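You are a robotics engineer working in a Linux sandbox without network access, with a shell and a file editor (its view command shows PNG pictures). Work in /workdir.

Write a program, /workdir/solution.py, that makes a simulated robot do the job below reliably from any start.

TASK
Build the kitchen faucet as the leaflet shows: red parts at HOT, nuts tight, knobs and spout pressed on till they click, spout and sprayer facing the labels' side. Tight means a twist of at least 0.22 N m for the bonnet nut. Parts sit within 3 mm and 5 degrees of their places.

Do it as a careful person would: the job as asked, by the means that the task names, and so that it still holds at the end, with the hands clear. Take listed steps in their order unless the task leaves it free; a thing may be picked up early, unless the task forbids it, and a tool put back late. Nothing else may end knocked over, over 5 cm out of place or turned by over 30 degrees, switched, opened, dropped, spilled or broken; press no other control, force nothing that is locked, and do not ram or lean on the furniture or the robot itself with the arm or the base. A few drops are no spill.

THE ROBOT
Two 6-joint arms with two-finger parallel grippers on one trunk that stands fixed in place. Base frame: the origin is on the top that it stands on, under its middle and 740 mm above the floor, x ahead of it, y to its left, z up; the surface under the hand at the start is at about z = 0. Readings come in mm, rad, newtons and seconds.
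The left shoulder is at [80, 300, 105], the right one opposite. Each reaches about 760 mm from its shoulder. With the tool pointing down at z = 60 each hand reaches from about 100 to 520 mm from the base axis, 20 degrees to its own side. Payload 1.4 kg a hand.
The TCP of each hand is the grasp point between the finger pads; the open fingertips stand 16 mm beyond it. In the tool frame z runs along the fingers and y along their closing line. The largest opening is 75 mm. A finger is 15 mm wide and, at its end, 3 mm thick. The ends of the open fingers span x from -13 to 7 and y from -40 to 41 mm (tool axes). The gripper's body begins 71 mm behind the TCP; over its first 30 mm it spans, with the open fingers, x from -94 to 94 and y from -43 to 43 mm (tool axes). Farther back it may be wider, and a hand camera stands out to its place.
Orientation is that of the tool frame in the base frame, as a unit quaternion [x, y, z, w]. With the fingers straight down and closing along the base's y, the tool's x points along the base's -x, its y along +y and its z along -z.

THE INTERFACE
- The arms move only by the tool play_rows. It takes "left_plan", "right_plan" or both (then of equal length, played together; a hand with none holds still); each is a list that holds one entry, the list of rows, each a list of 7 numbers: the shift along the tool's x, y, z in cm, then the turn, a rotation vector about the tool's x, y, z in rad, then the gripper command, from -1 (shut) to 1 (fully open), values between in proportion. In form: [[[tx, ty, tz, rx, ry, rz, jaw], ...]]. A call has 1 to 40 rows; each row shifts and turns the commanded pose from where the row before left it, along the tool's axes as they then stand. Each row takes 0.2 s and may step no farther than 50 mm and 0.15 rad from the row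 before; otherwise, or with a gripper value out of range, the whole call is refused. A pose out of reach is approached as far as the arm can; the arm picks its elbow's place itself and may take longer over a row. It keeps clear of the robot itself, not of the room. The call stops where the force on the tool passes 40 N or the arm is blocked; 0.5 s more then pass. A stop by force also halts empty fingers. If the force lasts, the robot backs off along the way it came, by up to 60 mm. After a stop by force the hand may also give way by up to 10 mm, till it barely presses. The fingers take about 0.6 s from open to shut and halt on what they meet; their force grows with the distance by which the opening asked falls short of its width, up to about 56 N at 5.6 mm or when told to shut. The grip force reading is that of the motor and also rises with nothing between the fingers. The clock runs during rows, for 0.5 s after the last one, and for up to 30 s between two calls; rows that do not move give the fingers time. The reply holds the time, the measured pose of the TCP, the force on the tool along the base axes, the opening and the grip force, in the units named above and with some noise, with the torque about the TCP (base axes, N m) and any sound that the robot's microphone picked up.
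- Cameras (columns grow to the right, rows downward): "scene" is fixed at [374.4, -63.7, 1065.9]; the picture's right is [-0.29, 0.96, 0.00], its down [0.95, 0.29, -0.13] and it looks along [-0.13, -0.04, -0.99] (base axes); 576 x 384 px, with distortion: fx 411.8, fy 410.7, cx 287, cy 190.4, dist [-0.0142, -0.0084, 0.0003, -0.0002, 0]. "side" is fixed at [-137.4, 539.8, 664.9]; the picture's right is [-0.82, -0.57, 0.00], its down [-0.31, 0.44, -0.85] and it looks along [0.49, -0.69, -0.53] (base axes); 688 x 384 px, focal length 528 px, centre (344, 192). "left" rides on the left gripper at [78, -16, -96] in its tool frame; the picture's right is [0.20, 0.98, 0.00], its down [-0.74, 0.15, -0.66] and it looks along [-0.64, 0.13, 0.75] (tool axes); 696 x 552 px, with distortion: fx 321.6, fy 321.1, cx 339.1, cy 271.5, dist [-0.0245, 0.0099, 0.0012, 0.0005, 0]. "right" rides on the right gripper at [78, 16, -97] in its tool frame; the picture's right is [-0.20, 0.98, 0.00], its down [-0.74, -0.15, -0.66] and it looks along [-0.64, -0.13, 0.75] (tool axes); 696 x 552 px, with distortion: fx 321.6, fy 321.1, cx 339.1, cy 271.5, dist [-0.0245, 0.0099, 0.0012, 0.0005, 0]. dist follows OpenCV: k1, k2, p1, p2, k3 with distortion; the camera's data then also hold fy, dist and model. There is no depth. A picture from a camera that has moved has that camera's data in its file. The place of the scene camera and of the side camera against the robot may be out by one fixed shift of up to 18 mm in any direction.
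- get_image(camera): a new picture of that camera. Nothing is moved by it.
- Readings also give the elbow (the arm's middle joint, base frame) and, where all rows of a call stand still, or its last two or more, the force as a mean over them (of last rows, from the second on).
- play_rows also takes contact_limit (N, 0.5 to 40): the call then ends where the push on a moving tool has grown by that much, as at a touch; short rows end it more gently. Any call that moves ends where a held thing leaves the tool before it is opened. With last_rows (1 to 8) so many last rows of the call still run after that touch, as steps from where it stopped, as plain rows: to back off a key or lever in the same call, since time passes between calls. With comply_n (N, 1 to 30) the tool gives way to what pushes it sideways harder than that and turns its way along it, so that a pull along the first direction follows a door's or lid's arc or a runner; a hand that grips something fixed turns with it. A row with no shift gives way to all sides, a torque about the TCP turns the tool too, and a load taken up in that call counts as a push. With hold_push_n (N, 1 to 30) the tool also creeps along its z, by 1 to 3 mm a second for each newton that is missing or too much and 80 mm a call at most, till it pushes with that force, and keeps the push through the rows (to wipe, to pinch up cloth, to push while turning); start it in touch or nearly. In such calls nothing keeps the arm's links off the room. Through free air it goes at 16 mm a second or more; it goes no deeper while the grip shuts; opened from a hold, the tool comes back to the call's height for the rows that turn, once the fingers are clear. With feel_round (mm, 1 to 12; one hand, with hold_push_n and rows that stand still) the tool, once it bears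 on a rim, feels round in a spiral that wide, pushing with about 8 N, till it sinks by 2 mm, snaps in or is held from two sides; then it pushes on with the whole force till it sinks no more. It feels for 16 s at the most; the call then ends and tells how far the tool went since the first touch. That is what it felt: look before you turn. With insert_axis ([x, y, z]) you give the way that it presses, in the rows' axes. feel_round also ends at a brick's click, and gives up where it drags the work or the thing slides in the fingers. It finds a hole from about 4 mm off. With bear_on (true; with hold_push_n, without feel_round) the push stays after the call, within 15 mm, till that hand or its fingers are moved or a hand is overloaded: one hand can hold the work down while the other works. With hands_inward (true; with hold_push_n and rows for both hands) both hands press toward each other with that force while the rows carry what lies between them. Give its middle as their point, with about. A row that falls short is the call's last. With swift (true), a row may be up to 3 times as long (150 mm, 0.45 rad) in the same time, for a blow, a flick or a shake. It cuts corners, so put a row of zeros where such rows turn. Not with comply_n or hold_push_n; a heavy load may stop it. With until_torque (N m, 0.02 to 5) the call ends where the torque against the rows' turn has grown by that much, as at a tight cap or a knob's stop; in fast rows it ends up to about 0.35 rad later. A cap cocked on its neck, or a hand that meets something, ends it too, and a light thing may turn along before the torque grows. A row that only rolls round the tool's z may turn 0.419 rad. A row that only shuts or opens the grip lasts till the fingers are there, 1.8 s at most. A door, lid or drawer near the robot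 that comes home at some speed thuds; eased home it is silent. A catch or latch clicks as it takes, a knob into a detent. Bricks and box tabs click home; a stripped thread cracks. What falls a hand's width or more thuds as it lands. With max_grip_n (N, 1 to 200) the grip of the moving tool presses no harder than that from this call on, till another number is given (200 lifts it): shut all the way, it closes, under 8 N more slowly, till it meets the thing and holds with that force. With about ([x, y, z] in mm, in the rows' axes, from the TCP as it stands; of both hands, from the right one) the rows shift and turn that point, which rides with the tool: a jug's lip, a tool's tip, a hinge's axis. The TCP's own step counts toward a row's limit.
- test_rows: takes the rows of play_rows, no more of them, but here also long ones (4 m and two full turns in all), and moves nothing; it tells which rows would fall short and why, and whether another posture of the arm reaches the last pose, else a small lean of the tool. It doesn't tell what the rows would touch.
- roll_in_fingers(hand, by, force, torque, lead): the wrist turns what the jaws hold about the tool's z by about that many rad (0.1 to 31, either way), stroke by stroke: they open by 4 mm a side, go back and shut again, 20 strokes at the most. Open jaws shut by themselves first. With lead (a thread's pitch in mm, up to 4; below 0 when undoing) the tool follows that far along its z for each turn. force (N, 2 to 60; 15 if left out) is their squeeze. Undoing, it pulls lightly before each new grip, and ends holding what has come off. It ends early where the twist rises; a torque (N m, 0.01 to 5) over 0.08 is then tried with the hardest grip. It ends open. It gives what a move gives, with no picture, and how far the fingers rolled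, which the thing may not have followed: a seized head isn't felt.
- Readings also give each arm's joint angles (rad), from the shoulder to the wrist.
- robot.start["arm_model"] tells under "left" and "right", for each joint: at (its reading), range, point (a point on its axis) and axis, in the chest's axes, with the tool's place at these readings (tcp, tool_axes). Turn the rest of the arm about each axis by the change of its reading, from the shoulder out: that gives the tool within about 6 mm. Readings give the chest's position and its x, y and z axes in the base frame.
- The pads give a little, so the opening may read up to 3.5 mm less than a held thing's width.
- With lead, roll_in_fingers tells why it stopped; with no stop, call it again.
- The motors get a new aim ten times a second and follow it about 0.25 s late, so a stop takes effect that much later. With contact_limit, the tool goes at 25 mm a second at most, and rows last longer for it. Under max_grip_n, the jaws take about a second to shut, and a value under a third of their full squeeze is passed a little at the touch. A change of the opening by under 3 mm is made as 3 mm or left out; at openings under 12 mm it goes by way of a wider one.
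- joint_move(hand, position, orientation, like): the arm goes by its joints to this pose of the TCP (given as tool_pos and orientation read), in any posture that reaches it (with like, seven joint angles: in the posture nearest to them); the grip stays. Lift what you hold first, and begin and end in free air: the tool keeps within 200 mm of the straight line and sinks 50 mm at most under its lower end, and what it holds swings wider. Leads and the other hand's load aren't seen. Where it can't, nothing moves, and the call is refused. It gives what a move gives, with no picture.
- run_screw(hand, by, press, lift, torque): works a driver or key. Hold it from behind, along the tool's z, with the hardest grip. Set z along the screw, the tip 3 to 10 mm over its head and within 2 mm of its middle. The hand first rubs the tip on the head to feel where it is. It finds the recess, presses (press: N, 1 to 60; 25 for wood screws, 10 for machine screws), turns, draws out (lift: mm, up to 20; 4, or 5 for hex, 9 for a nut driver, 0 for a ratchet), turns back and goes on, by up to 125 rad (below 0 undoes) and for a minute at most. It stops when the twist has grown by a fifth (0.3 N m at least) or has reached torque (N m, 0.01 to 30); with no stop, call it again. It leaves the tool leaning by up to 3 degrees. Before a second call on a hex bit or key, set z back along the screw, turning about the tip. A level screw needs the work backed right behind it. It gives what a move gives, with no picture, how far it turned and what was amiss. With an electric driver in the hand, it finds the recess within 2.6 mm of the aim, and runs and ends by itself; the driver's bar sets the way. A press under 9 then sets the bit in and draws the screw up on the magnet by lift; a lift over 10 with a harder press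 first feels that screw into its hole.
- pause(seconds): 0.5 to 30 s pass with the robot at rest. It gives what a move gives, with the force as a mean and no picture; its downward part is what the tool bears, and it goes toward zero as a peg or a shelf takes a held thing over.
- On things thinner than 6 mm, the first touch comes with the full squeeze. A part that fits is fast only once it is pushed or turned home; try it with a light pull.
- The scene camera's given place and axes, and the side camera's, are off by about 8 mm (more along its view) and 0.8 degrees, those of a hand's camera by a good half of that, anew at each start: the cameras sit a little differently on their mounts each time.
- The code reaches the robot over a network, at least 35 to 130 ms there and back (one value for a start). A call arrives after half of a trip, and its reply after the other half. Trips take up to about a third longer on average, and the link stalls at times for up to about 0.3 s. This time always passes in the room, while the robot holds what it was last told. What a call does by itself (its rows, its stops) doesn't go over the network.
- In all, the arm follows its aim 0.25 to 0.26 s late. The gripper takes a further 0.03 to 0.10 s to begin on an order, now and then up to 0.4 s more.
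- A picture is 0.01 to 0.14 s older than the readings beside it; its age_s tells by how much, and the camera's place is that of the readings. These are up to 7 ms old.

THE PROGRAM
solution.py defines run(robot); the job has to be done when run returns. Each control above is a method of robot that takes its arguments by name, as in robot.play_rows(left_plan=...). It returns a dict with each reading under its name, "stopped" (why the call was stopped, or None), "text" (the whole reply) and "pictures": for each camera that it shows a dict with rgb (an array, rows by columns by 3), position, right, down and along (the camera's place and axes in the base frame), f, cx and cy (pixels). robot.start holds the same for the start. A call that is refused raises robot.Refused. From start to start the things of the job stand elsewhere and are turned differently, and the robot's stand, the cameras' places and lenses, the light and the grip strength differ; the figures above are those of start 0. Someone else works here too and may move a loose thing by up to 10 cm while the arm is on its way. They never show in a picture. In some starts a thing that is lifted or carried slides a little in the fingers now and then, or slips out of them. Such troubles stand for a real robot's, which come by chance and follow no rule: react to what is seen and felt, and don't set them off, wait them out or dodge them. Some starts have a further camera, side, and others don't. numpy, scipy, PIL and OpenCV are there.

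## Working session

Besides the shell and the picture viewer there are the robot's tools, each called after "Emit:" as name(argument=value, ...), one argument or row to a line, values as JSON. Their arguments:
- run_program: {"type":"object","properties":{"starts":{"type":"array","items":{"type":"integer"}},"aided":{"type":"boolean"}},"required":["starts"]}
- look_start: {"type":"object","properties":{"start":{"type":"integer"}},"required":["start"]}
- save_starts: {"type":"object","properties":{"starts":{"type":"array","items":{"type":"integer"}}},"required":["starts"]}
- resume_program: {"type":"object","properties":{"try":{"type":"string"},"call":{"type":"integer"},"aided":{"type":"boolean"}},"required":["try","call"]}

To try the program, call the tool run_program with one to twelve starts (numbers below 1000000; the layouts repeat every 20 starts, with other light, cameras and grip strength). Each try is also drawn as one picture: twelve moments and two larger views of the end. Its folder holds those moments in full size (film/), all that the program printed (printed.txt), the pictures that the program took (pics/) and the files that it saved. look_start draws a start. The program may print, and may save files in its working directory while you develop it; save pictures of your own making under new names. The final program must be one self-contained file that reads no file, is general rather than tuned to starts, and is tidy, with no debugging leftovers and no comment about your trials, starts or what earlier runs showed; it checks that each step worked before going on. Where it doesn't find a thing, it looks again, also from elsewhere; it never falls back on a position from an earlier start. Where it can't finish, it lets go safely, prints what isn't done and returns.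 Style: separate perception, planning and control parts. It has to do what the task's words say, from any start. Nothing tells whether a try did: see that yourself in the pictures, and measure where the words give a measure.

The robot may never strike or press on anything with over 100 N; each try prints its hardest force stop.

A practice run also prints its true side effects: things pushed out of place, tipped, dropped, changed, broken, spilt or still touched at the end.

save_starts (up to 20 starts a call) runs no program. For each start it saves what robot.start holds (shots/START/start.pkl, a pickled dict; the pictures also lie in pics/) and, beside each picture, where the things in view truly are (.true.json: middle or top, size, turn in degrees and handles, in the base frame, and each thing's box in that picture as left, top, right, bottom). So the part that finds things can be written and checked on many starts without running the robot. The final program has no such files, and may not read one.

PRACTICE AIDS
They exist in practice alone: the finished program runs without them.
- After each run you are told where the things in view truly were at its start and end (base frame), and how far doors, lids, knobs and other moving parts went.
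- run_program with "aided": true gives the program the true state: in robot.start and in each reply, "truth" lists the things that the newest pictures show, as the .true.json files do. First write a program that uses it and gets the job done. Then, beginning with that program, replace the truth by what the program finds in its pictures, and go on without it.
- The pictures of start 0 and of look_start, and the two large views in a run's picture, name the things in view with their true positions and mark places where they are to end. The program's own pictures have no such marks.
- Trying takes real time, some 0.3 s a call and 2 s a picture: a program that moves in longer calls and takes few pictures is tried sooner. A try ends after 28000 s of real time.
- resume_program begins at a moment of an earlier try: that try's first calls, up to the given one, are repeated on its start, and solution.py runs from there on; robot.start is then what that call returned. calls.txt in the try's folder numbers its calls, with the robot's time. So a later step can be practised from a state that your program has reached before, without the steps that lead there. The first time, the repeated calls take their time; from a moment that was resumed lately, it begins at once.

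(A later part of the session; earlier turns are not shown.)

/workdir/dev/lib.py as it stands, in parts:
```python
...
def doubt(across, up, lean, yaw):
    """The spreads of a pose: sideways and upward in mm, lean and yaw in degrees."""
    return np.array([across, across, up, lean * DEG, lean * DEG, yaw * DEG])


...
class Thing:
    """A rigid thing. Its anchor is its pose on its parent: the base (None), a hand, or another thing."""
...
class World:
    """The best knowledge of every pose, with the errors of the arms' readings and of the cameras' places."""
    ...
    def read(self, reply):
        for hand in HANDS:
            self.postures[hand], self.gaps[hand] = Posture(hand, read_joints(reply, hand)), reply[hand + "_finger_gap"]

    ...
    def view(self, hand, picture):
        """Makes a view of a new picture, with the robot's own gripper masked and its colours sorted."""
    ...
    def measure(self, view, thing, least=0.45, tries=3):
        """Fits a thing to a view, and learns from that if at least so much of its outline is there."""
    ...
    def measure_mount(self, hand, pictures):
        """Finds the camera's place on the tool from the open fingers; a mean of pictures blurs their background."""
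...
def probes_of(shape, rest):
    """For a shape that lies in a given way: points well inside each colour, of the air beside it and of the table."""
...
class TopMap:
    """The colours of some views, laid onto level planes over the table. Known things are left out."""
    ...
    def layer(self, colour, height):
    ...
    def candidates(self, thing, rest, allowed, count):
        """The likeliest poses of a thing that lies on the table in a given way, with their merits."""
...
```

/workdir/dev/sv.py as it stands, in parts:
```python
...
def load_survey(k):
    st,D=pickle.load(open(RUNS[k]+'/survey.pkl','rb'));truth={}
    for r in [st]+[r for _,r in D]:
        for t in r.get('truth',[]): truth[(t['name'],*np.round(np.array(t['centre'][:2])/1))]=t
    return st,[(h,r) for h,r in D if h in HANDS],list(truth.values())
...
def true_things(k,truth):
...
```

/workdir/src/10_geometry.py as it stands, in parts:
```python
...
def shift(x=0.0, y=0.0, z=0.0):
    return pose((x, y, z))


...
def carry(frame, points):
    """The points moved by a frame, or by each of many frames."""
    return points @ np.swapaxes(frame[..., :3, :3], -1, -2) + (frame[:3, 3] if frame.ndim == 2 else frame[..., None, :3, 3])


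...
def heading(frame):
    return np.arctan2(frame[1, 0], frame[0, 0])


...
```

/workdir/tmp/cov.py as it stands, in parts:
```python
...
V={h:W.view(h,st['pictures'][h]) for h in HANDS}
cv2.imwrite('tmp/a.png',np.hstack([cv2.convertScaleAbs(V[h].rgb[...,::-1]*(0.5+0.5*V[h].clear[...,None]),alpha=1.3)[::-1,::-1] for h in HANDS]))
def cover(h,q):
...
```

```bash
cd /workdir && cat src/30_view.py src/32_belief.py src/34_world.py
```

```text
# ======================================================================================
# Perception: pictures and the fitting of outlines
# ======================================================================================

CONTRAST = np.array([[0.33, 0.34, 0.33], [1.1, -1.1, 0.0], [0.45, 0.45, -0.9]], np.float32)


def stated_pose(picture):
    u, _, v = np.linalg.svd(np.array([picture["right"], picture["down"], picture["along"]], float).T)
    return pose(picture["position"], u @ v)


def ramp(values, start, end):
    return np.clip((values - start) / (end - start), 0, 1)


def tints(rgb):
    """For each pixel the logarithms of red over green, of green over blue, and of green."""
    red, green, blue = np.moveaxis(np.log(cv2.GaussianBlur(rgb, (0, 0), 0.7) + 8), -1, 0)
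    return np.stack([red - green, green - blue, green], -1)


def colour_maps(tint, glare):
    """How much each pixel looks like each of the kit's colours, from its tint relative to the table's."""
    u, v, light = np.moveaxis(tint, -1, 0)
    red, blue = ramp(u - np.maximum(v, 0), 0.2, 0.45), ramp(-u - v, 0.55, 0.85)
    brass, grey = ramp(v - np.maximum(u - 0.2, 0), 0.2, 0.42), ramp(-u - v, 0.1, 0.22) * (1 - blue)
    table = ramp(np.hypot(u, v), 0.1, 0.05) * ramp(light, -1.5, -1.1)
    return {"red": red, "blue": blue, "brass": brass, "chrome": grey, "white": grey * ramp(light, -0.9, -0.4),
            "black": ramp(-u - v, 0.1, 0.22) * ramp(light, -0.3, -0.7),
            "wood": ramp(np.hypot(u - 0.14, v - 0.14), 0.14, 0.07),
            "stone": ramp(u - v, 0.03, 0.09) * (1 - red) * (1 - blue) * (1 - grey),
            "table": np.maximum(table, 0.5 * glare * (1 - brass) * (1 - red) * (1 - blue))}


class View:
    """One picture, with the arm's posture and the pose of its camera."""

    def __init__(self, picture, posture, camera):
        self.posture, self.camera = posture, camera
        self.rgb = cv2.GaussianBlur(picture["rgb"].astype(np.float32), (0, 0), 0.6)
        self.size = np.array(self.rgb.shape[1::-1])
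        self.clear = np.pad(np.ones(self.size[::-1] - 8, np.uint8), 4)
        self.colours, self.blurred = {}, {}
        self.focal = np.array([picture["f"], picture.get("fy", picture["f"])], float)
        self.centre = np.array([picture["cx"], picture["cy"]], float)
        self.distortion = np.array(picture.get("dist", np.zeros(5)), float)

    def pixels(self, local):
        """Where points given in the camera's frame show in the picture."""
        xy = np.clip(local[..., :2] / np.maximum(local[..., 2:], 5.0), -2, 2)
        x, y = xy[..., 0], xy[..., 1]
        k1, k2, p1, p2, _ = self.distortion
        r2 = x * x + y * y
        gain = 1 + r2 * (k1 + k2 * r2)
        bent = np.stack([x * gain + 2 * p1 * x * y + p2 * (r2 + 2 * x * x),
                         y * gain + 2 * p2 * x * y + p1 * (r2 + 2 * y * y)], -1)
        return bent * self.focal + self.centre

    def project(self, points):
        return self.pixels(carry(inverse(self.camera), points))

    def cover(self, mask, corners, margin):
        """Clears in a mask what lies behind the convex body with these corners."""
        local = carry(inverse(self.camera), corners)
        local = local[local[:, 2] > 5]
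        if len(local) > 2:
            hull = cv2.convexHull(np.round(self.pixels(local)).astype(np.int32))
            cv2.fillConvexPoly(mask, hull, 0)
            cv2.polylines(mask, [hull], True, 0, 2 * margin)

    def shows(self, pixels):
        return sample(self.clear, pixels) > 0

    def likeness(self, colour, pixels, blur):
        key = colour, max(1, round(blur / 2))
        if key not in self.blurred:
            self.blurred[key] = cv2.GaussianBlur(self.colours[colour], (0, 0), key[1])
        return np.where(self.shows(pixels), sample(self.blurred[key], pixels), 0.3)

    def normals(self, local, directions):
        step = unit(self.pixels(local + 0.2 * directions) - self.pixels(local))
        return np.stack([-step[..., 1], step[..., 0]], -1)

    def edges(self, pixels, normals, window):
        """For each pixel the likeliest edge along its normal: the offset to it and its contrast."""
        steps = np.arange(-window - 1.5, window + 1.51, 0.5)
        sideways = normals[:, None, None, ::-1] * [1, -1] * np.array([-1.0, 0.0, 1.0])[:, None]
        places = pixels[:, None, None] + steps[:, None, None] * normals[:, None, None] + sideways
        profile = sample(self.rgb, places).mean(2) @ CONTRAST.T
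        slope = np.linalg.norm(profile[:, 2:] - profile[:, :-2], axis=2)
        level = profile[:, :, 0].mean(1, keepdims=True) + 15
        left, middle, right = slope[:, :-2], slope[:, 1:-1], slope[:, 2:]
        peak = (middle > left) & (middle >= right)
        merit = peak * np.sqrt(middle) * np.exp(-0.5 * (steps[2:-2] / window) ** 2 * 2)
        at = np.arange(len(pixels)), merit.argmax(1)
        bend = np.minimum(left[at] - 2 * middle[at] + right[at], -1e-6)
        offset = steps[2:-2][at[1]] + 0.25 * np.clip((left[at] - right[at]) / bend, -1, 1)
        return offset, peak[at] * middle[at] / level[:, 0]

    def contrast(self, pixels, normals, reach):
        """How strongly the picture changes across each pixel's normal, from 0 to 1."""
        a = sample(self.rgb, pixels + reach * normals) @ CONTRAST.T
        b = sample(self.rgb, pixels - reach * normals) @ CONTRAST.T
        change = np.linalg.norm(a - b, axis=-1) / (0.5 * (a[..., 0] + b[..., 0]) + 15)
        return np.where(self.shows(pixels), change / (change + 0.15), 0.25)


class Outline:
    """The edges that a thing shows in a view, and how they move with a filter's unknowns."""

    def __init__(self, view, points, directions, to_camera, unknowns, columns, share=1.0):
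        self.view, self.points, self.directions, self.to_camera, self.share = view, points, directions, to_camera, share
        self.gains, frame = np.zeros((6, len(unknowns))), to_camera(unknowns)
        for column in columns:
            step = 1e-4 * (np.arange(len(unknowns)) == column)
            self.gains[:, column] = difference(to_camera(unknowns + step), frame) / 1e-4

    def place(self, unknowns, points=None):
        """The points' pixels, and how these move with a nudge of the thing in the camera's frame."""
        frame = self.to_camera(unknowns)
        local = carry(frame, self.points if points is None else points)
        depth = np.maximum(local[:, 2], 5.0)[:, None, None]
        slopes = np.concatenate([np.broadcast_to(np.eye(2), (len(local), 2, 2)), -local[:, :2, None] / depth], 2)
        slopes = slopes * self.view.focal[:, None] / depth
        return self.view.pixels(local), np.concatenate([slopes, np.cross((local - frame[:3, 3])[:, None], slopes)], 2)

    def normals(self, unknowns):
        frame = self.to_camera(unknowns)
        return self.view.normals(carry(frame, self.points), self.directions @ frame[:3, :3].T)

    def match(self, unknowns, window):
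        """For each point: how far its edge lies off, how a nudge changes that, and how far to trust it."""
        (pixels, slopes), normals = self.place(unknowns), self.normals(unknowns)
        offsets, contrast = self.view.edges(pixels, normals, window)
        trust = contrast ** 2 / (contrast ** 2 + 0.04 ** 2) * self.view.shows(pixels)
        return offsets, np.einsum("ni,nij->nj", normals, slopes), trust

    def likeness(self, unknowns, spots):
        """How well the picture's colours agree with the thing's coloured spots."""
        shares = [self.view.likeness(colour, self.place(unknowns, points)[0], 1).mean() for colour, points in spots.items()]
        return np.mean(shares) if shares else 0.7

    def support(self, unknowns):
        """The share of the points that have an edge right where they show."""
        offsets, _, trust = self.match(unknowns, 2)
        return np.sum(trust * (np.abs(offsets) < 0.9)) / max(self.view.shows(self.place(unknowns)[0]).sum(), 8)


class Belief:
    """A Kalman filter over named groups of unknowns."""
    PIXEL_NOISE = 1.5

    def __init__(self):
        self.slots, self.mean, self.covariance = {}, np.zeros(0), np.zeros((0, 0))

    def restart(self, key, spread, mean=0.0):
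        if key not in self.slots:
            self.slots[key] = slice(len(self.mean), len(self.mean) + len(spread))
            self.mean, self.covariance = np.pad(self.mean, (0, len(spread))), np.pad(self.covariance, (0, len(spread)))
        self.loosen(key, spread, keep=0.0)
        self.mean[self.slots[key]] = mean

    def loosen(self, key, spread, keep=1.0):
        """Keeps a share of a group's values and adds doubt to them."""
        slot, keep = self.slots[key], np.broadcast_to(keep, np.shape(spread))
        self.mean[slot] *= keep
        self.covariance[slot] *= keep[:, None]
        self.covariance[:, slot] *= keep
        self.covariance[slot, slot] += np.diag(np.square(spread))

    def columns(self, keys):
        return [k for key in keys for k in range(len(self.mean))[self.slots[key]]]

    def learn(self, predict, observed, noise):
        """Takes in that a function of the unknowns was observed to have these values."""
        expected = predict(self.mean)
        slopes = np.array([predict(self.mean + step) - expected for step in 1e-4 * np.eye(len(self.mean))]).T / 1e-4
        cross = self.covariance @ slopes.T
        gain = cross @ np.linalg.inv(slopes @ cross + np.diag(np.broadcast_to(noise, expected.shape) ** 2))
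        self.mean, self.covariance = self.mean + gain @ (observed - expected), self.covariance - gain @ cross.T

    def fit(self, outlines, windows, start=None):
        """The mean and covariance that the outlines' edges lead to; nothing is changed yet."""
        gains = np.vstack([outline.gains for outline in outlines])
        cross = self.covariance @ gains.T
        spread, unknowns = gains @ cross, self.mean if start is None else start
        for window in windows:
            matches = [outline.match(unknowns, window) for outline in outlines]
            offsets, trust = (np.concatenate([match[k] for match in matches]) for k in (0, 2))
            slopes = block_diag(*[match[1] for match in matches])
            wanted = offsets + slopes @ gains @ (unknowns - self.mean)
            for scale in np.maximum(window * np.array([0.6, 0.4, 0.3, 0.2, 0.2]), 0.5):
                misses = wanted - slopes @ (gains @ (unknowns - self.mean))
                weighted = slopes.T * trust / (1 + (misses / scale) ** 2) ** 2 / self.PIXEL_NOISE ** 2
                told = weighted @ slopes
                share = np.linalg.inv(np.eye(len(told)) + told @ spread)
                unknowns = self.mean + cross @ share @ weighted @ wanted
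        covariance = self.covariance - cross @ share @ told @ cross.T
        return unknowns, (covariance + covariance.T) / 2

    def guesses(self, outline, spots, count):
        """Searches the range of doubt, coarse to fine, for where the outline and its coloured spots fit best."""
        cross = self.covariance @ outline.gains.T
        sizes, axes = np.linalg.eigh(outline.gains @ cross)
        sizes = np.maximum(sizes, 1e-12)
        few = np.linspace(0, len(outline.points) - 1, min(len(outline.points), 120)).astype(int)
        pixels, slopes = (a[few] for a in outline.place(self.mean))
        normals, root = outline.normals(self.mean)[few], axes * np.sqrt(sizes)
        _, reach, modes = np.linalg.svd(slopes.reshape(-1, 6) @ root / np.sqrt(len(few)), full_matrices=False)
        nudges = root @ modes.T
        spots = {colour: outline.place(self.mean, points) for colour, points in spots.items()}

        def merits(cells, step):
            total = outline.view.contrast(pixels + np.einsum("nij,cj->cni", slopes @ nudges, cells), normals, step).mean(1)
            for colour, (places, moves) in spots.items():
                places = places + np.einsum("nij,cj->cni", moves @ nudges, cells)
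                total += outline.view.likeness(colour, places, step).mean(1) / len(spots)
            return total - 0.004 * np.sum(cells ** 2, 1)

        step = 1.5
        while np.prod(2 * np.floor(3.2 * reach / step) + 1) > 6000:
            step *= 1.25
        cells = lattice([np.arange(-n, n + 1) for n in np.floor(3.2 * reach / step)]) * step / reach
        cells = cells[np.linalg.norm(cells, axis=1) < 4]
        while True:
            cells = spread_out(cells, merits(cells, step), step / reach, 3 * count)
            if step < 2:
                break
            step /= 2
            around = lattice([(-1, 0, 1) if 2.5 * r > step else (0,) for r in reach]) * step / reach
            cells = (cells[:, None] + around[np.count_nonzero(around, axis=1) <= 3]).reshape(-1, 6)
        return [self.mean + cross @ (axes / sizes) @ axes.T @ nudges @ cell for cell in cells[:count]]


def spread_out(cells, merits, apart, count):
    """The best cells, none of them a close neighbour of a better one."""
    chosen, merits = [], merits.copy()
    while len(chosen) < count and np.isfinite(merits.max()):
        chosen.append(cells[merits.argmax()])
        merits[np.all(np.abs(cells - chosen[-1]) < 1.01 * apart, 1)] = -np.inf
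    return np.array(chosen)


# ======================================================================================
# Perception: where the hands, the cameras and the things truly are
# ======================================================================================

def doubt(across, up, lean, yaw):
    """The spreads of a pose: sideways and upward in mm, lean and yaw in degrees."""
    return np.array([across, across, up, lean * DEG, lean * DEG, yaw * DEG])


def read_joints(reply, hand):
    """The joint readings, with the left arm's mirrored back, and refined by the finer reading of the tool's place."""
    joints = np.array(reply[hand + "_joint angles"], float)[[0, 1, 3, 4, 5, 6]]
    if hand == "left":
        joints = joints * [-1, 1, 1, 1, -1, -1] + [0, 0, 0, 0, np.pi, 0]
    places = tool_pose(hand, joints + np.vstack([np.zeros(6), 1e-4 * np.eye(6)]))[:, :3, 3]
    slopes = (places[1:] - places[0]) / 1e-4
    return joints + slopes @ np.linalg.solve(slopes.T @ slopes + 1e4 * np.eye(3), reply[hand + "_tool_pos"] - places[0])


class Posture:
    """One or many sets of an arm's joint readings."""

    def __init__(self, hand, joints):
        self.hand, self.joints, self.levers = hand, joints, levers(hand, joints)


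class Thing:
    """A rigid thing. Its anchor is its pose on its parent: the base (None), a hand, or another thing."""

    def __init__(self, name, shape, symmetry=2 * np.pi):
        self.name, self.shape, self.symmetry, self.parent, self.anchor = name, shape, symmetry, None, None
        self.spots = {colour: scattered(shape.skin(3.0, colour), 150) for colour in shape.colours if colour != "chrome"}


Fit = namedtuple("Fit", "support likeness share")


class World:
    """The best knowledge of every pose, with the errors of the arms' readings and of the cameras' places."""
    OFFSETS, SAG = np.array([0.6, 0.7, 1.1, 1.8, 1.5, 3.0]) * DEG, np.array([0, 1, 1, 1, 1, 0]) * 0.5 * DEG
    PLAY = np.array([0.14, 0.06, 0.06, 0.09, 0.1, 0.1]) * DEG
    TINT_BINS = np.arange(0.04, 0.3, 0.01), np.arange(0.14, 0.38, 0.01)

    def __init__(self, start):
        self.belief, self.things, self.clutter = Belief(), [], None
        self.postures, self.gaps, self.looked_from, self.stated, self.table_tints = {}, {}, {}, {}, {}
        self.read(start)
        for hand in HANDS:
            self.belief.restart((hand, "joints"), np.r_[self.OFFSETS, self.SAG / 2 + 1e-6], np.r_[np.zeros(6), self.SAG])
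            self.belief.restart((hand, "base"), doubt(15, 8, 0.35, 0.01), [0, 0, 0, 0, -0.75 * DEG, 0])
            self.belief.restart((hand, "play"), self.PLAY)
            self.belief.restart((hand, "camera"), doubt(5, 5, 0.35, 0.35))
            self.stated[hand] = inverse(tool_pose(hand, self.joints(hand))) @ stated_pose(start["pictures"][hand])
            self.looked_from[hand], self.table_tints[hand] = self.postures[hand], 0
        for hand in HANDS:
            self.belief.learn(lambda x: self.frame(hand, x)[:3, 3], start[hand + "_tool_pos"], 2.0)

    def read(self, reply):
        for hand in HANDS:
            self.postures[hand], self.gaps[hand] = Posture(hand, read_joints(reply, hand)), reply[hand + "_finger_gap"]

    def joints(self, hand):
        return self.postures[hand].joints

    def group(self, key, unknowns=None):
        return (self.belief.mean if unknowns is None else unknowns)[self.belief.slots[key]]

    def play_kept(self, posture):
        """The share of each joint's play, as last seen, that still holds in this posture."""
        moved = posture.joints - self.looked_from[posture.hand].joints
        return np.exp(-(moved / 0.005) ** 2 - np.linalg.norm(moved, axis=-1, keepdims=True) / 0.4)

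    def joint_errors(self, posture, unknowns=None):
        errors, play = self.group((posture.hand, "joints"), unknowns), self.group((posture.hand, "play"), unknowns)
        return errors[:6] + errors[6:] * posture.levers + self.play_kept(posture) * play

    def footing(self, hand, unknowns=None):
        """How the whole arm is displaced from where its readings have it."""
        return nudged(pose(SHOULDER[hand]), self.group((hand, "base"), unknowns)) @ pose(-SHOULDER[hand])

    def tool(self, posture, unknowns=None):
        """The tool's true pose at one or many sets of readings."""
        joints = posture.joints + self.joint_errors(posture, unknowns)
        return self.footing(posture.hand, unknowns) @ tool_pose(posture.hand, joints)

    def readings_for(self, hand, tool):
        """The joint readings at one or many true poses of the tool."""
        joints = joints_for(hand, inverse(self.footing(hand)) @ tool)
        return joints - self.joint_errors(Posture(hand, joints - self.joint_errors(Posture(hand, joints))))

    def frame(self, of, unknowns=None):
        """The true pose of a hand's tool or of a thing."""
        if of in HANDS:
            return self.tool(self.postures[of], unknowns)
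        return np.eye(4) if of is None else self.frame(of.parent, unknowns) @ self.seat(of, unknowns)

    def seat(self, thing, unknowns=None):
        """The thing's pose on its parent."""
        return nudged(thing.anchor, self.group(thing, unknowns))

    def mount(self, hand, unknowns=None):
        return nudged(CAMERA_MOUNT[hand], self.group((hand, "camera"), unknowns))

    def camera(self, posture, unknowns=None):
        return self.tool(posture, unknowns) @ self.mount(posture.hand, unknowns)

    def keys(self, of):
        if of in HANDS:
            return [(of, "base"), (of, "joints"), (of, "play")]
        return [of] + self.keys(of.parent) if of else []

    def put(self, thing, frame, spread, parent=None):
        """Starts afresh with a thing at a pose on a parent."""
        thing.parent, thing.anchor = parent, frame
        self.belief.restart(thing, spread)
        if thing not in self.things:
            self.things.append(thing)

    def state(self):
        return self.belief.mean.copy(), self.belief.covariance.copy(), dict(self.looked_from)

    def restore(self, state):
        self.belief.mean, self.belief.covariance, self.looked_from = (part.copy() for part in state)

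    def forget(self, thing):
        self.things = [other for other in self.things if thing not in self.keys(other)]

    def held_by(self, hand):
        return next((thing for thing in self.things if thing.parent == hand), None)

    def view(self, hand, picture):
        """Makes a view of a new picture, with the robot's own gripper masked and its colours sorted."""
        self.postures[hand] = Posture(hand, joints_for(hand, stated_pose(picture) @ inverse(self.stated[hand])))
        view = View(picture, self.postures[hand], self.camera(self.postures[hand]))
        for piece in gripper_pieces(hand, self.gaps[hand]):
            view.cover(view.clear, carry(self.frame(hand), piece), 3)
        for other in HANDS:
            centres, radii = link_balls(other, self.joints(other))
            if other != hand:
                centres, radii = arm_balls(other, self.joints(other), self.frame(other), self.gaps[other])
            for centre, radius in zip(centres[radii > 10], radii[radii > 10]):
                view.cover(view.clear, centre + (radius + 10) * BALL, 1)
        tint = tints(view.rgb)
        view.colours = colour_maps(tint - self.table_tint(view, tint).astype(np.float32), ramp(view.rgb.max(2), 235, 250))
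        return view

    def table_tint(self, view, tint):
        """The commonest wood-like tint on the table, over all of this camera's pictures."""
        local = carry(inverse(view.camera), lattice([np.arange(40.0, 560, 8), np.arange(-600.0, 400, 8), [0.0]]))
        pixels = view.pixels(local[local[:, 2] > 50])
        found = sample(tint, pixels[view.shows(pixels)])
        counts = np.histogram2d(found[:, 0], found[:, 1], self.TINT_BINS)[0]
        self.table_tints[view.posture.hand] += ndimage.gaussian_filter(counts, 1.5)
        peak = np.unravel_index(self.table_tints[view.posture.hand].argmax(), counts.shape)
        hue = np.array([bins[k] + 0.005 for bins, k in zip(self.TINT_BINS, peak)])
        wood = found[np.linalg.norm(found[:, :2] - hue, axis=1) < 0.05]
        return np.r_[hue, np.median(wood[:, 2]) if len(wood) > 40 else np.median(tint[..., 2]) + 0.2]

    def unexplained(self, view):
        """A mask of the view's pixels that show neither the robot nor a known thing."""
        mask = view.clear.copy()
        for shape, frame in [(STAND, np.eye(4))] + [(thing.shape, self.frame(thing)) for thing in self.things]:
            for piece in shape.pieces:
                view.cover(mask, carry(frame, piece), 2)
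        return mask

    def attend(self, view):
        """Turns to a view: the joints' play there is only partly what it was in the view before."""
        hand = view.posture.hand
        if self.looked_from[hand] is not view.posture:
            kept = self.play_kept(view.posture)
            self.belief.loosen((hand, "play"), self.PLAY * np.sqrt(1.02 - kept ** 2), kept)
            self.belief.loosen((hand, "joints"), np.r_[self.OFFSETS, self.SAG] * 0.01)
            self.looked_from[hand] = view.posture

    def visible(self, view, thing, points, unknowns):
        """Which of the thing's points nothing else hides."""
        camera = self.camera(view.posture, unknowns)
        places = carry(self.frame(thing, unknowns), points)
        local = carry(inverse(camera), places)
        keep = (local[:, 2] > 20) & view.shows(view.pixels(local))
        for other in self.things:
            if other is not thing and keep.any():
                inward = inverse(self.frame(other, unknowns))
                keep[keep] = ~other.shape.hides(carry(inward, places[keep]), carry(inward, camera[:3, 3]), 0.8)
        return keep

    def outline(self, view, thing, unknowns):
        def to_camera(x):
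            return inverse(self.camera(view.posture, x)) @ self.frame(thing, x)

        hand, eye = view.posture.hand, inverse(to_camera(unknowns))[:3, 3]
        spacing = max(1.2, 3 * np.linalg.norm(eye - thing.shape.middle) / view.focal[0])
        points, directions = thing.shape.edges(eye, spacing)
        keep = self.visible(view, thing, points, unknowns)
        if keep.sum() < 12:
            return None
        keys = {(hand, "camera")} | set(self.keys(hand)) ^ set(self.keys(thing))
        return Outline(view, points[keep], directions[keep], to_camera, unknowns, self.belief.columns(keys), keep.mean())

    def spots(self, view, thing, unknowns):
        """Points of each colour that show on the thing."""
        eye, found = carry(inverse(self.frame(thing, unknowns)), self.camera(view.posture, unknowns)[:3, 3]), {}
        for colour, points in thing.spots.items():
            points = points[thing.shape.distance(points + 3 * unit(eye - points)) > 1.2]
            points = points[~thing.shape.hides(points, eye)]
            points = points[self.visible(view, thing, points, unknowns)]
            if len(points) > 3:
                found[colour] = points[::-(-len(points) // 40)]
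        return found

    def best_fit(self, outline, spots, tries):
        """Searches the outline's range of doubt and fits it at the likeliest places; gives the best unknowns."""
        fits = [self.belief.fit([outline], (4, 2.5), guess)[0] for guess in self.belief.guesses(outline, spots, tries)]
        return max(fits, key=lambda x: outline.support(x) + 0.5 * outline.likeness(x, spots))

    def measure(self, view, thing, least=0.45, tries=3):
        """Fits a thing to a view, and learns from that if at least so much of its outline is there."""
        self.attend(view)
        outline = self.outline(view, thing, self.belief.mean)
        if outline is None:
            return Fit(0.0, 0.0, 0.0)
        spots = self.spots(view, thing, self.belief.mean)
        unknowns = self.best_fit(outline, spots, tries)
        outline = self.outline(view, thing, unknowns) or outline
        unknowns, covariance = self.belief.fit([outline], (3, 2), unknowns)
        fit = Fit(outline.support(unknowns), outline.likeness(unknowns, spots), outline.share)
        if fit.support >= least:
            self.belief.mean, self.belief.covariance = unknowns, covariance
        return fit

    def measure_mount(self, hand, pictures):
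        """Finds the camera's place on the tool from the open fingers; a mean of pictures blurs their background."""
        blend = dict(pictures[0], rgb=np.mean([picture["rgb"] for picture in pictures], 0))
        outline = Outline(View(blend, None, np.eye(4)), *finger_edges(hand, FULL_GAP),
                          lambda x: inverse(self.mount(hand, x)), self.belief.mean,
                          self.belief.columns([(hand, "camera")]))
        self.belief.mean, self.belief.covariance = self.belief.fit([outline], (2, 2), self.best_fit(outline, {}, 6))
        return outline.support(self.belief.mean)
```

```bash
cd /workdir && cat src/36_find.py src/50_plan.py src/60_arm.py; cat dev/sv.py dev/hx.py tmp/d8.py tmp/d9.py; cat solution.py; cat build.py
```

```text
# ======================================================================================
# Perception: finding things on the table
# ======================================================================================

def probes_of(shape, rest):
    """For a shape that lies in a given way: points well inside each colour, of the air beside it and of the table."""
    spacing = np.clip(shape.radius / 30, 1.0, 3.0)
    grid = lattice([np.arange(low - 9, high + 9, spacing) for low, high in zip(*shape.box)])
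    depths = {colour: shape.distance(grid, 1.0, colour) for colour in shape.colours}
    main = max(depths, key=lambda colour: np.sum(depths[colour] < 0))
    probes = {colour: grid[depth < 0.6 * max(depth.min(), -5)] for colour, depth in depths.items()
              if np.sum(depth < 0) > 0.04 * np.sum(depths[main] < 0)}
    probes = {colour: scattered(carry(rest, points[::1 + len(points) // 2000]), 20) for colour, points in probes.items()}
    skin = carry(rest, shape.skin(4.0))
    ground = lattice([np.arange(a - 12, b + 12, 3.0) for a, b in zip(skin.min(0)[:2], skin.max(0)[:2])] + [[0.0]])
    room, nearest = cKDTree(skin[:, :2]).query(ground[:, :2])
    beside = (room > 6) & (room < 10)
    air = scattered(np.c_[ground[beside, :2], skin[nearest[beside], 2]], 24)
    return {**probes, "not " + main: air, "table": scattered(ground[beside], 24)}


class TopMap:
    """The colours of some views, laid onto level planes over the table. Known things are left out."""
    CELL, CORNER, COUNTS, BORDER = 4.0, np.array([-40.0, -740.0]), (200, 330), 64
    PLACES = (lattice([np.arange(n) for n in COUNTS]) * CELL + CORNER).reshape(*COUNTS, 2)

    def __init__(self, world, views):
        self.views, self.pixels, self.layers = views, {}, {}
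        for view in views:
            view.camera = world.camera(view.posture)
        self.masks = [world.unexplained(view) for view in views]

    def samples(self, colour, height):
        """For each view the likeness to a colour at a plane's cells, and which of them it shows."""
        if height not in self.pixels:
            places = np.dstack([self.PLACES, np.full(self.COUNTS, height)]).astype(np.float32)
            self.pixels[height] = [view.project(places).astype(np.float32) for view in self.views]
        return [(sample(view.colours[colour], pixels), sample(mask, pixels) > 0)
                for view, mask, pixels in zip(self.views, self.masks, self.pixels[height])]

    def layer(self, colour, height):
        key = colour, 12.0 * round(height / 12)
        if key not in self.layers:
            total, count = 0.03, 0.2
            for likeness, shown in self.samples(colour.split()[-1], key[1]):
                total, count = total + shown * (1 - likeness if " " in colour else likeness), count + shown
            self.layers[key] = np.pad((total / count).astype(np.float32), self.BORDER)
        return self.layers[key]

    def agreement(self, probes, rotation):
        """For each cell, how well the colours fit a thing that stands there with this rotation."""
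        total = np.zeros(self.COUNTS, np.float32)
        for colour, points in probes.items():
            points, share = points @ rotation.T, np.zeros(self.COUNTS, np.float32)
            for (i, j), height in zip(np.round(points[:, :2] / self.CELL).astype(int) + self.BORDER, points[:, 2]):
                share += self.layer(colour, height)[i:i + self.COUNTS[0], j:j + self.COUNTS[1]]
            total += np.log(share / len(points) + (0.3 if colour == "table" else 0.03))
        return np.exp(total / len(probes))

    def candidates(self, thing, rest, allowed, count):
        """The likeliest poses of a thing that lies on the table in a given way, with their merits."""
        probes = probes_of(thing.shape, rest)
        reach = max(np.linalg.norm(points[:, :2], axis=1).max() for points in probes.values())
        period = thing.symmetry if tilt(rest) < 0.1 else 2 * np.pi
        yaws = np.arange(0, period, np.clip(10 / reach, 4 * DEG, 30 * DEG)) if period else [0.0]
        merits = np.array([self.agreement(probes, turn((0, 0, yaw))) for yaw in yaws]) * allowed
        best, found = merits.max(0), []
        for _ in range(count):
            cell = np.unravel_index(best.argmax(), best.shape)
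            frame = shift(*self.PLACES[cell]) @ spin(z=yaws[merits[(slice(None), *cell)].argmax()]) @ rest
            found.append((best[cell], frame))
            best[np.linalg.norm(self.PLACES - self.PLACES[cell], axis=2) < 24] = 0
        return found


# ======================================================================================
# Planning
# ======================================================================================

def overview(hand, swing):
    """A posture well above everything, with the camera looking straight down; the swing counts toward the middle."""
    joints = np.r_[swing, np.array([-10, 85, 85, 55, 110]) * DEG]
    return joints if hand == "right" else joints * [-1, 1, 1, 1, -1, -1] + [0, 0, 0, 0, np.pi, 0]


def way_up(hand, tool):
    """Postures that lift the tool straight up over everything, leaning it no more than the wrist demands."""
    way = []
    for height in np.arange(tool[2, 3] + 40, 350, 40):
        for pitch in np.arange(0, 90, 3) * DEG:
            joints = joints_for(hand, pose((*tool[:2, 3], height), aim(heading(tool) + np.pi, pitch)))
            if joint_room(joints) > 0.05:
                way.append(joints)
                break
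    return way


# ======================================================================================
# Control: one arm
# ======================================================================================

def between(start, end, stride):
    """Poses on the straight way to the end, a row apart."""
    change = difference(end, start)
    count = int(np.ceil(max(np.linalg.norm(change[:3]) / stride, np.linalg.norm(change[3:]) / 0.14, 1e-6)))
    return [nudged(start, change * (k + 1) / count) for k in range(count)]


class Arm:
    """Turns true poses into rows, and feeds the readings and pictures to the world."""
    WIGGLE = np.outer([16, -13, 10, -7, 4, -2, 0], [1, 1, -1, 1, 1, 1]) * 1e-3
    DRAG = np.array([3, 5, 9, 8, 4, 4]) * 1e-3

    def __init__(self, robot, world, hand):
        self.robot, self.world, self.hand = robot, world, hand
        self.command, self.opening, self.reply = self.reading(), FULL_GAP, robot.start
        self.trim = np.zeros(6)

    def reading(self):
        return tool_pose(self.hand, self.world.joints(self.hand))

    def pose(self):
        return self.world.frame(self.hand)

    def gap(self):
        return self.world.gaps[self.hand]

    def force(self):
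        return np.array(self.reply.get(self.hand + "_mean force", self.reply[self.hand + "_force"]))

    def aims(self, true_pose):
        """The joint angles to ask for, so that the arm comes to rest at a true pose."""
        return self.world.readings_for(self.hand, true_pose) + self.trim

    def miss(self, true_pose):
        return self.aims(true_pose) - self.trim - self.world.joints(self.hand)

    def play(self, poses, **options):
        """Sends commanded poses as rows; tells whether the arm got to the end."""
        jaw = float(np.clip(2 * self.opening / FULL_GAP - 1, -1, 1))
        for first in range(0, len(poses), 40):
            way = [self.command] + list(poses[first:first + 40])
            steps = [inverse(a) @ b for a, b in zip(way, way[1:])]
            rows = [[*map(float, step[:3, 3] / 10), *map(float, turn_vector(step[:3, :3])), jaw] for step in steps]
            self.reply = self.robot.play_rows(**{self.hand + "_plan": [rows]}, **options)
            self.world.read(self.reply)
            self.command = way[-1]
            if "on the row's line" in self.reply["text"]:
                passed = [p for a, b in zip(way, way[1:]) for p in between(a, b, 0.25)]
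                self.command = min(passed, key=lambda p: np.linalg.norm((p - self.reading())[:3, 3]))
            elif self.reply["stopped"]:
                self.command = self.reading()
            if self.reply["stopped"]:
                return False
        return True

    def follow(self, postures, stride=45.0):
        """Goes through postures by the joints, starting and ending each leg gently."""
        aims = [joints_for(self.hand, self.command)]
        aims += [joints + self.trim for joints in postures]
        poses = []
        for start, end in zip(aims, aims[1:]):
            fine = tool_pose(self.hand, np.linspace(start, end, 21))
            steps = np.array([difference(b, a) for a, b in zip(fine, fine[1:])])
            rows = 20 * max(np.linalg.norm(steps[:, :3], axis=1).max() / stride,
                            np.linalg.norm(steps[:, 3:], axis=1).max() / 0.14)
            paces = np.cumsum([0.5] + [1.0] * max(0, int(np.ceil(rows - 0.75))) + [0.25])
            poses += list(tool_pose(self.hand, start + np.outer(paces / paces[-1], end - start)))
        return self.play(poses)

    def line(self, target, stride=30.0, **options):
        """Goes straight to a true pose, by at most stride mm a row, leading the joints against their friction."""
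        aims = self.aims(target)
        lead = self.DRAG * np.clip(self.miss(target) / 0.02, -1, 1)
        return self.play(between(self.command, tool_pose(self.hand, aims + lead), stride), **options)

    def settle(self, target, tolerance=1.0, tries=3):
        """Comes to rest at a true pose in free air. A fading wiggle frees the joints from their friction."""
        for _ in range(tries):
            wiggle = list(tool_pose(self.hand, self.aims(target) + self.WIGGLE))
            if not self.play(between(self.command, wiggle[0], 30.0) + wiggle[1:]):
                return False
            self.trim += 0.6 * self.miss(target)
            if np.linalg.norm(difference(self.pose(), target) * [1, 1, 0.5, 50, 50, 50]) < tolerance:
                break
        return True

    def set_opening(self, opening, force=200.0):
        self.opening = opening
        return self.play([self.command], max_grip_n=force)

    def picture(self):
        return self.robot.get_image(camera=self.hand)["pictures"][self.hand]

    def look(self):
        return self.world.view(self.hand, self.picture())
from hx import *
import json
RUNS={k:f'/workdir/runs/023_start{k}' for k in range(10)};RUNS.update({k:f'/workdir/runs/024_start{k}' for k in range(30,40)})
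def load_survey(k):
    st,D=pickle.load(open(RUNS[k]+'/survey.pkl','rb'));truth={}
    for r in [st]+[r for _,r in D]:
        for t in r.get('truth',[]): truth[(t['name'],*np.round(np.array(t['centre'][:2])/1))]=t
    return st,[(h,r) for h,r in D if h in HANDS],list(truth.values())
BODYXY={0:(375,-195),1:(375,-195),2:(375,-95),3:(325,-45),4:(375,-45),5:(375,-95),6:(375,-95),7:(375,-295),8:(375,5),9:(375,-95),10:(325,-145),11:(375,-45),12:(375,5),13:(325,-145),14:(375,-95),15:(325,-95),16:(375,-45),17:(375,-95),18:(375,-45),19:(375,-195)}
def true_things(k,truth):
    sh={'deck plate':(PLATE,-90),'red knob':(knob('red'),0),'blue knob':(knob('blue'),0),'bonnet nut':(NUT,0),'spout ring':(RING,0),'red cartridge':(cartridge('red'),90),'blue cartridge':(cartridge('blue'),90),'parts holder':(HOLDER,0)}
    out=[('body',BODY,Z(*BODYXY[k%20],0))]
    for t in truth:
        n=t['name']
        if n in sh: out.append((n,sh[n][0],Z(*t['centre'][:2],t['yaw']+sh[n][1])))
        if n=='side sprayer': out.append((n,SPRAYER,Z(*t['centre'][:2],t['yaw']+90,t['foot_top_z'][0])@shift(x=5.5)))
        if n=='spout': out.append((n,SPOUT,Z(*t['centre'][:2],t['yaw']+90,7)@shift(x=59)))
    return out
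"""dev harness: call counter, checkpoints, overlays"""
import pickle,os,time,glob
from lib import *
import lib
np.set_printoptions(precision=2,suppress=True,linewidth=200)
def P(p,yaw=0,pitch=0): return pose(p,aim(yaw*DEG,pitch*DEG))
def Z(x,y,yaw,z=0): return pose((x,y,z),turn((0,0,yaw*DEG)))
def extra(r): return [l for l in r['text'].split('\n') if l.strip() and not l.startswith(('clock','left_','right_','chest','stops so far')) and 'joints allow' not in l]
class Rec:
    def __init__(s,robot,n=0): s.r=robot;s.start=robot.start;s.n=n;s.Refused=robot.Refused;s.last=robot.start;s.truth=robot.start.get('truth');s.log=[]
    def __getattr__(s,name):
        if name.startswith('__') or name=='r': raise AttributeError(name)
        def f(**k):
            r=getattr(s.r,name)(**k);s.n+=1
            if r.get('truth'): s.truth=r['truth']
            if name!='get_image':
                s.last=r;e=extra(r)
                if e: print(f'  [{s.n}] >>',' | '.join(e)[:420])
            s.log.append((s.n,name,k,r));return r
        return f
def overlay(W,v,things,path,zoom=None):
    im=cv2.convertScaleAbs(v.rgb[...,::-1],alpha=1.3);s=2;im=cv2.resize(im,None,fx=s,fy=s,interpolation=cv2.INTER_CUBIC)
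    for t in things:
        o=W.outline(v,t,W.belief.mean)
        if o:
            for u in o.place(W.belief.mean)[0]: cv2.circle(im,tuple(np.round((u+.5)*s-.5).astype(int)),1,(0,255,0),-1)
    cv2.imwrite(path,im[::-1,::-1],[cv2.IMWRITE_JPEG_QUALITY,88])
def save(name,R,*objs):
    arms=[a for o in objs if isinstance(o,dict) for a in o.values() if isinstance(a,Arm)]
    for a in arms: a.robot=None
    pickle.dump((R.n,os.getcwd(),objs),open(f'/workdir/tmp/ck_{name}.pkl','wb'));print('checkpoint',name,'call',R.n,os.getcwd())
    for a in arms: a.robot=R
def load(name,robot):
    n,_,objs=pickle.load(open(f'/workdir/tmp/ck_{name}.pkl','rb'));R=Rec(robot,n)
    for o in objs:
        if isinstance(o,dict):
            for a in o.values():
                if isinstance(a,Arm): a.robot=R
    return (R,*objs)
import sys,copy,functools;sys.path.insert(0,'/workdir/dev')
from sv import *
_p=lib.probes_of;C={}
lib.probes_of=lambda s,r:C.setdefault(id(s),None) or C.__setitem__(id(s),_p(s,r)) or C[id(s)]
K={'body':(BODY,2*np.pi),'parts holder':(HOLDER,np.pi),'spout':(SPOUT,2*np.pi),'deck plate':(PLATE,np.pi),'side sprayer':(SPRAYER,2*np.pi),'red knob':(knob('red'),0),'blue knob':(knob('blue'),0),'red cartridge':(cartridge('red'),0),'blue cartridge':(cartridge('blue'),0),'bonnet nut':(NUT,0),'spout ring':(RING,0)}
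T={n:Thing(n,*a) for n,a in K.items()};res=[]
for k in list(RUNS)[int(sys.argv[1])::2]:
    st,D,truth=load_survey(k);W=World(st);t0=time.time();TT=true_things(k,truth)
    [W.measure_mount(h,[r['pictures'][h] for g,r in D if g==h]) for h in HANDS]
    V=[]
    for h,r in D: W.read(r) if h+'_joint angles' in r else None;V.append(W.view(h,r['pictures'][h]))
    V=[V[i] for i in (5,4,6,7,0,1,2,3)]
    for n,t in T.items():
        tr=[F for m,_,F in TT if m==n];M=TopMap(W,V if n!='body' else V[:4])
        c=M.candidates(t,shift(z=7*(n=='spout')),1,6)
        e=[min(np.linalg.norm((F-G)[:2,3]) for G in tr) for m,F in c];good=[i for i,x in enumerate(e) if x<(12 if n!='body' else 30)]
        res.append((k,n,good[0] if good else 9,c[good[0]][0] if good else 0,max([(m,*F[:2,3]) for (m,F),x in zip(c,e) if x>45],default=(0,0,0))))
        W.put(t,tr[0],doubt(5 if n!='body' else 20,.05,.05,4));[W.measure(v,t) for v in V]
    print(k,round(time.time()-t0,1),end='; ',flush=True)
pickle.dump(res,open(f'tmp/res{sys.argv[1]}.pkl','wb'))
import pickle,numpy as np
res=sum([pickle.load(open(f'/workdir/tmp/res{i}.pkl','rb')) for i in (0,1)],[])
for n in dict.fromkeys(r[1] for r in res):
    R=[r for r in res if r[1]==n];print(n,'ranks',{r[0]:r[2] for r in R if r[2]},'true',np.percentile([r[3] for r in R if r[3]],[0,50]).round(2),'false',' '.join('%d:%.2f@%.0f,%.0f'%(r[0],*r[4]) for r in sorted(R,key=lambda r:-r[4][0])[:3]))
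import sys; sys.path.insert(0,'/workdir/dev')
from hx import *
def run(robot):
    R=Rec(robot);W=World(robot.start);A={h:Arm(R,W,h) for h in HANDS};D=[]
    for h,sw in (('left',(40,5,-30,-65)),('right',(30,-5,-40,-75))):
        a=A[h];a.follow(way_up(h,a.pose())[1::2])
        for s in sw:
            a.follow([overview(h,s*DEG)]);r=R.get_image(camera=h);D.append((h,r))
        a.follow([overview(h,-105*DEG)])
    D.append(('scene',R.get_image(camera='scene')))
    pickle.dump((robot.start,D),open('survey.pkl','wb'));print(R.last['clock'])
import glob,sys
src=''.join(open(f).read() for f in sorted(glob.glob('/workdir/src/*.py'))).rstrip()+'\n'
open('/workdir/dev/lib.py','w').write(src)
if len(sys.argv)>1 and sys.argv[1]=='final': open('/workdir/solution.py','w').write(src)
```

View /workdir/start0/pics/000_scene.png

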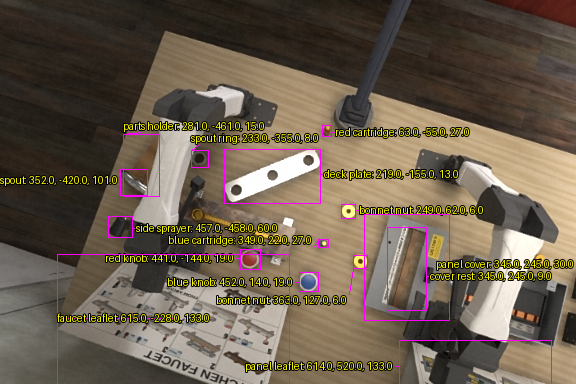

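```bash
cd /workdir && sed -i 's/np.percentile(\[r\[3\] for r in R if r\[3\]\],\[0,50\])/np.percentile([r[3] for r in R if r[3]] or [0],[0,50])/' tmp/d9.py && python3 tmp/d9.py && cat > tmp/d10.py <<'EOF'
import sys;sys.path.insert(0,'/workdir/dev')
from sv import *
k=int(sys.argv[1])
st,D,truth=load_survey(k);W=World(st);TT=true_things(k,truth)
[W.measure_mount(h,[r['pictures'][h] for g,r in D if g==h]) for h in HANDS]
V=[]
for h,r in D: W.read(r) if h+'_joint angles' in r else None;V.append(W.view(h,r['pictures'][h]))
V=[V[i] for i in (5,4,6,7,0,1,2,3)]
for n,sh,F in TT:
    if n in('body','parts holder'):
        t=Thing(n,sh);W.put(t,F,doubt(5 if n!='body' else 20,.05,.05,4));[W.measure(v,t) for v in V]
M=TopMap(W,V)
F=[F for n,_,F in TT if n=='spout'][0];print(F[:3,3],heading(F)/DEG)
pr=probes_of(SPOUT,shift(z=7))
for c,p in pr.items():
    q=carry(F@shift(z=-7),p);ij=np.round((q[:,:2]-M.CORNER)/M.CELL).astype(int)+M.BORDER
    print(c,np.array([M.layer(c,z)[i,j] for (i,j),z in zip(ij,q[:,2])]))
t=Thing('s',SPOUT)
print([(round(m,2),G[:2,3],round(heading(G)/DEG)) for m,G in M.candidates(t,shift(z=7),1,6)])
ims=[]
for v in V[:4]:
    ims.append(np.vstack([v.rgb[...,::-1],np.dstack([v.colours['chrome']*255]*3)]))
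cv2.imwrite('tmp/a.png',cv2.resize(np.hstack(ims[1:]),None,fx=.9,fy=.9))
EOF
python3 tmp/d10.py 0
```

```text
body ranks {} true [0.61 0.74] false 32:0.76@388,60 38:0.76@372,8 35:0.74@320,-156
parts holder ranks {4: 9, 6: 9} true [0.74 0.8 ] false 30:0.78@336,-440 7:0.76@264,-536 5:0.75@452,-408
spout ranks {0: 9, 2: 9, 4: 9, 6: 9, 8: 9, 30: 9, 32: 9, 34: 9, 36: 9, 38: 9, 1: 9, 3: 9, 5: 9, 7: 9, 9: 9, 31: 9, 33: 9, 35: 9, 37: 9, 39: 9} true [0. 0.] false 7:0.72@248,192 32:0.72@240,512 8:0.72@244,504
deck plate ranks {4: 1} true [0.8  0.88] false 38:0.84@244,32 5:0.84@268,-236 39:0.83@284,-88
side sprayer ranks {4: 9, 6: 9, 38: 3, 1: 9, 9: 3, 37: 1, 39: 9} true [0.7  0.82] false 7:0.76@336,-672 8:0.76@412,-460 37:0.76@132,-500
red knob ranks {0: 9, 2: 9, 4: 9, 6: 9, 8: 9, 30: 9, 32: 5, 34: 9, 38: 9, 1: 9, 3: 9, 5: 9, 7: 9, 9: 3, 31: 9, 33: 9, 35: 2, 37: 9, 39: 9} true [0.72 0.74] false 3:0.82@192,-288 1:0.81@516,88 32:0.81@340,292
blue knob ranks {0: 9, 2: 9, 4: 9, 6: 9, 8: 9, 34: 1, 36: 9, 38: 3, 1: 9, 3: 9, 5: 2, 7: 9, 9: 9, 31: 9, 35: 9, 37: 9} true [0.74 0.76] false 3:0.82@192,-288 1:0.80@248,-480 2:0.78@228,-388
red cartridge ranks {} true [0.59 0.85] false 35:0.52@680,532 0:0.46@748,372 32:0.45@156,228
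blue cartridge ranks {} true [0.53 0.76] false 32:0.45@156,228 1:0.45@228,-32 30:0.45@296,68
bonnet nut ranks {} true [0.89 0.95] false 7:0.76@220,480 0:0.75@220,488 33:0.70@172,540
spout ring ranks {4: 9, 30: 9, 7: 9} true [0.67 0.75] false 36:0.69@356,528 37:0.69@532,432 3:0.68@308,528
[ 333.77 -476.11    7.  ] -108.00000000000001
brass [0.15 0.15 0.15 0.15 0.15 0.15 0.15 0.15 0.15 0.15 0.15 0.15 0.15 0.15 0.15 0.15 0.15 0.15 0.15 0.15]
chrome [0.15 0.15 0.86 0.92 0.15 0.15 0.86 0.15 0.15 0.86 0.15 0.02 0.86 0.15 0.15 0.15 0.86 0.15 0.15 0.15]
not chrome [0.15 0.15 0.92 0.15 0.86 0.92 0.15 0.15 0.15 0.86 0.86 0.15 0.86 0.92 0.86 0.92 0.15 0.15 0.02 0.15 0.15 0.15 0.86 0.86]
table [0.15 0.15 0.92 0.15 0.15 0.15 0.15 0.47 0.15 0.15 0.15 0.15 0.15 0.15 0.47 0.15 0.15 0.86 0.15 0.15 0.15 0.86 0.92 0.15]
[(np.float32(0.72), array([248., 300.]), -90), (np.float32(0.67), array([352., 132.]), 78), (np.float32(0.66), array([284., 296.]), -61), (np.float32(0.65), array([256.,  60.]), -151), (np.float32(0.62), array([376., 132.]), 33), (np.float32(0.61), array([548., 344.]), 94)][ WARN:0@3.355] global loadsave.cpp:1063 imwrite_ Unsupported depth image for selected encoder is fallbacked to CV_8U.
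```

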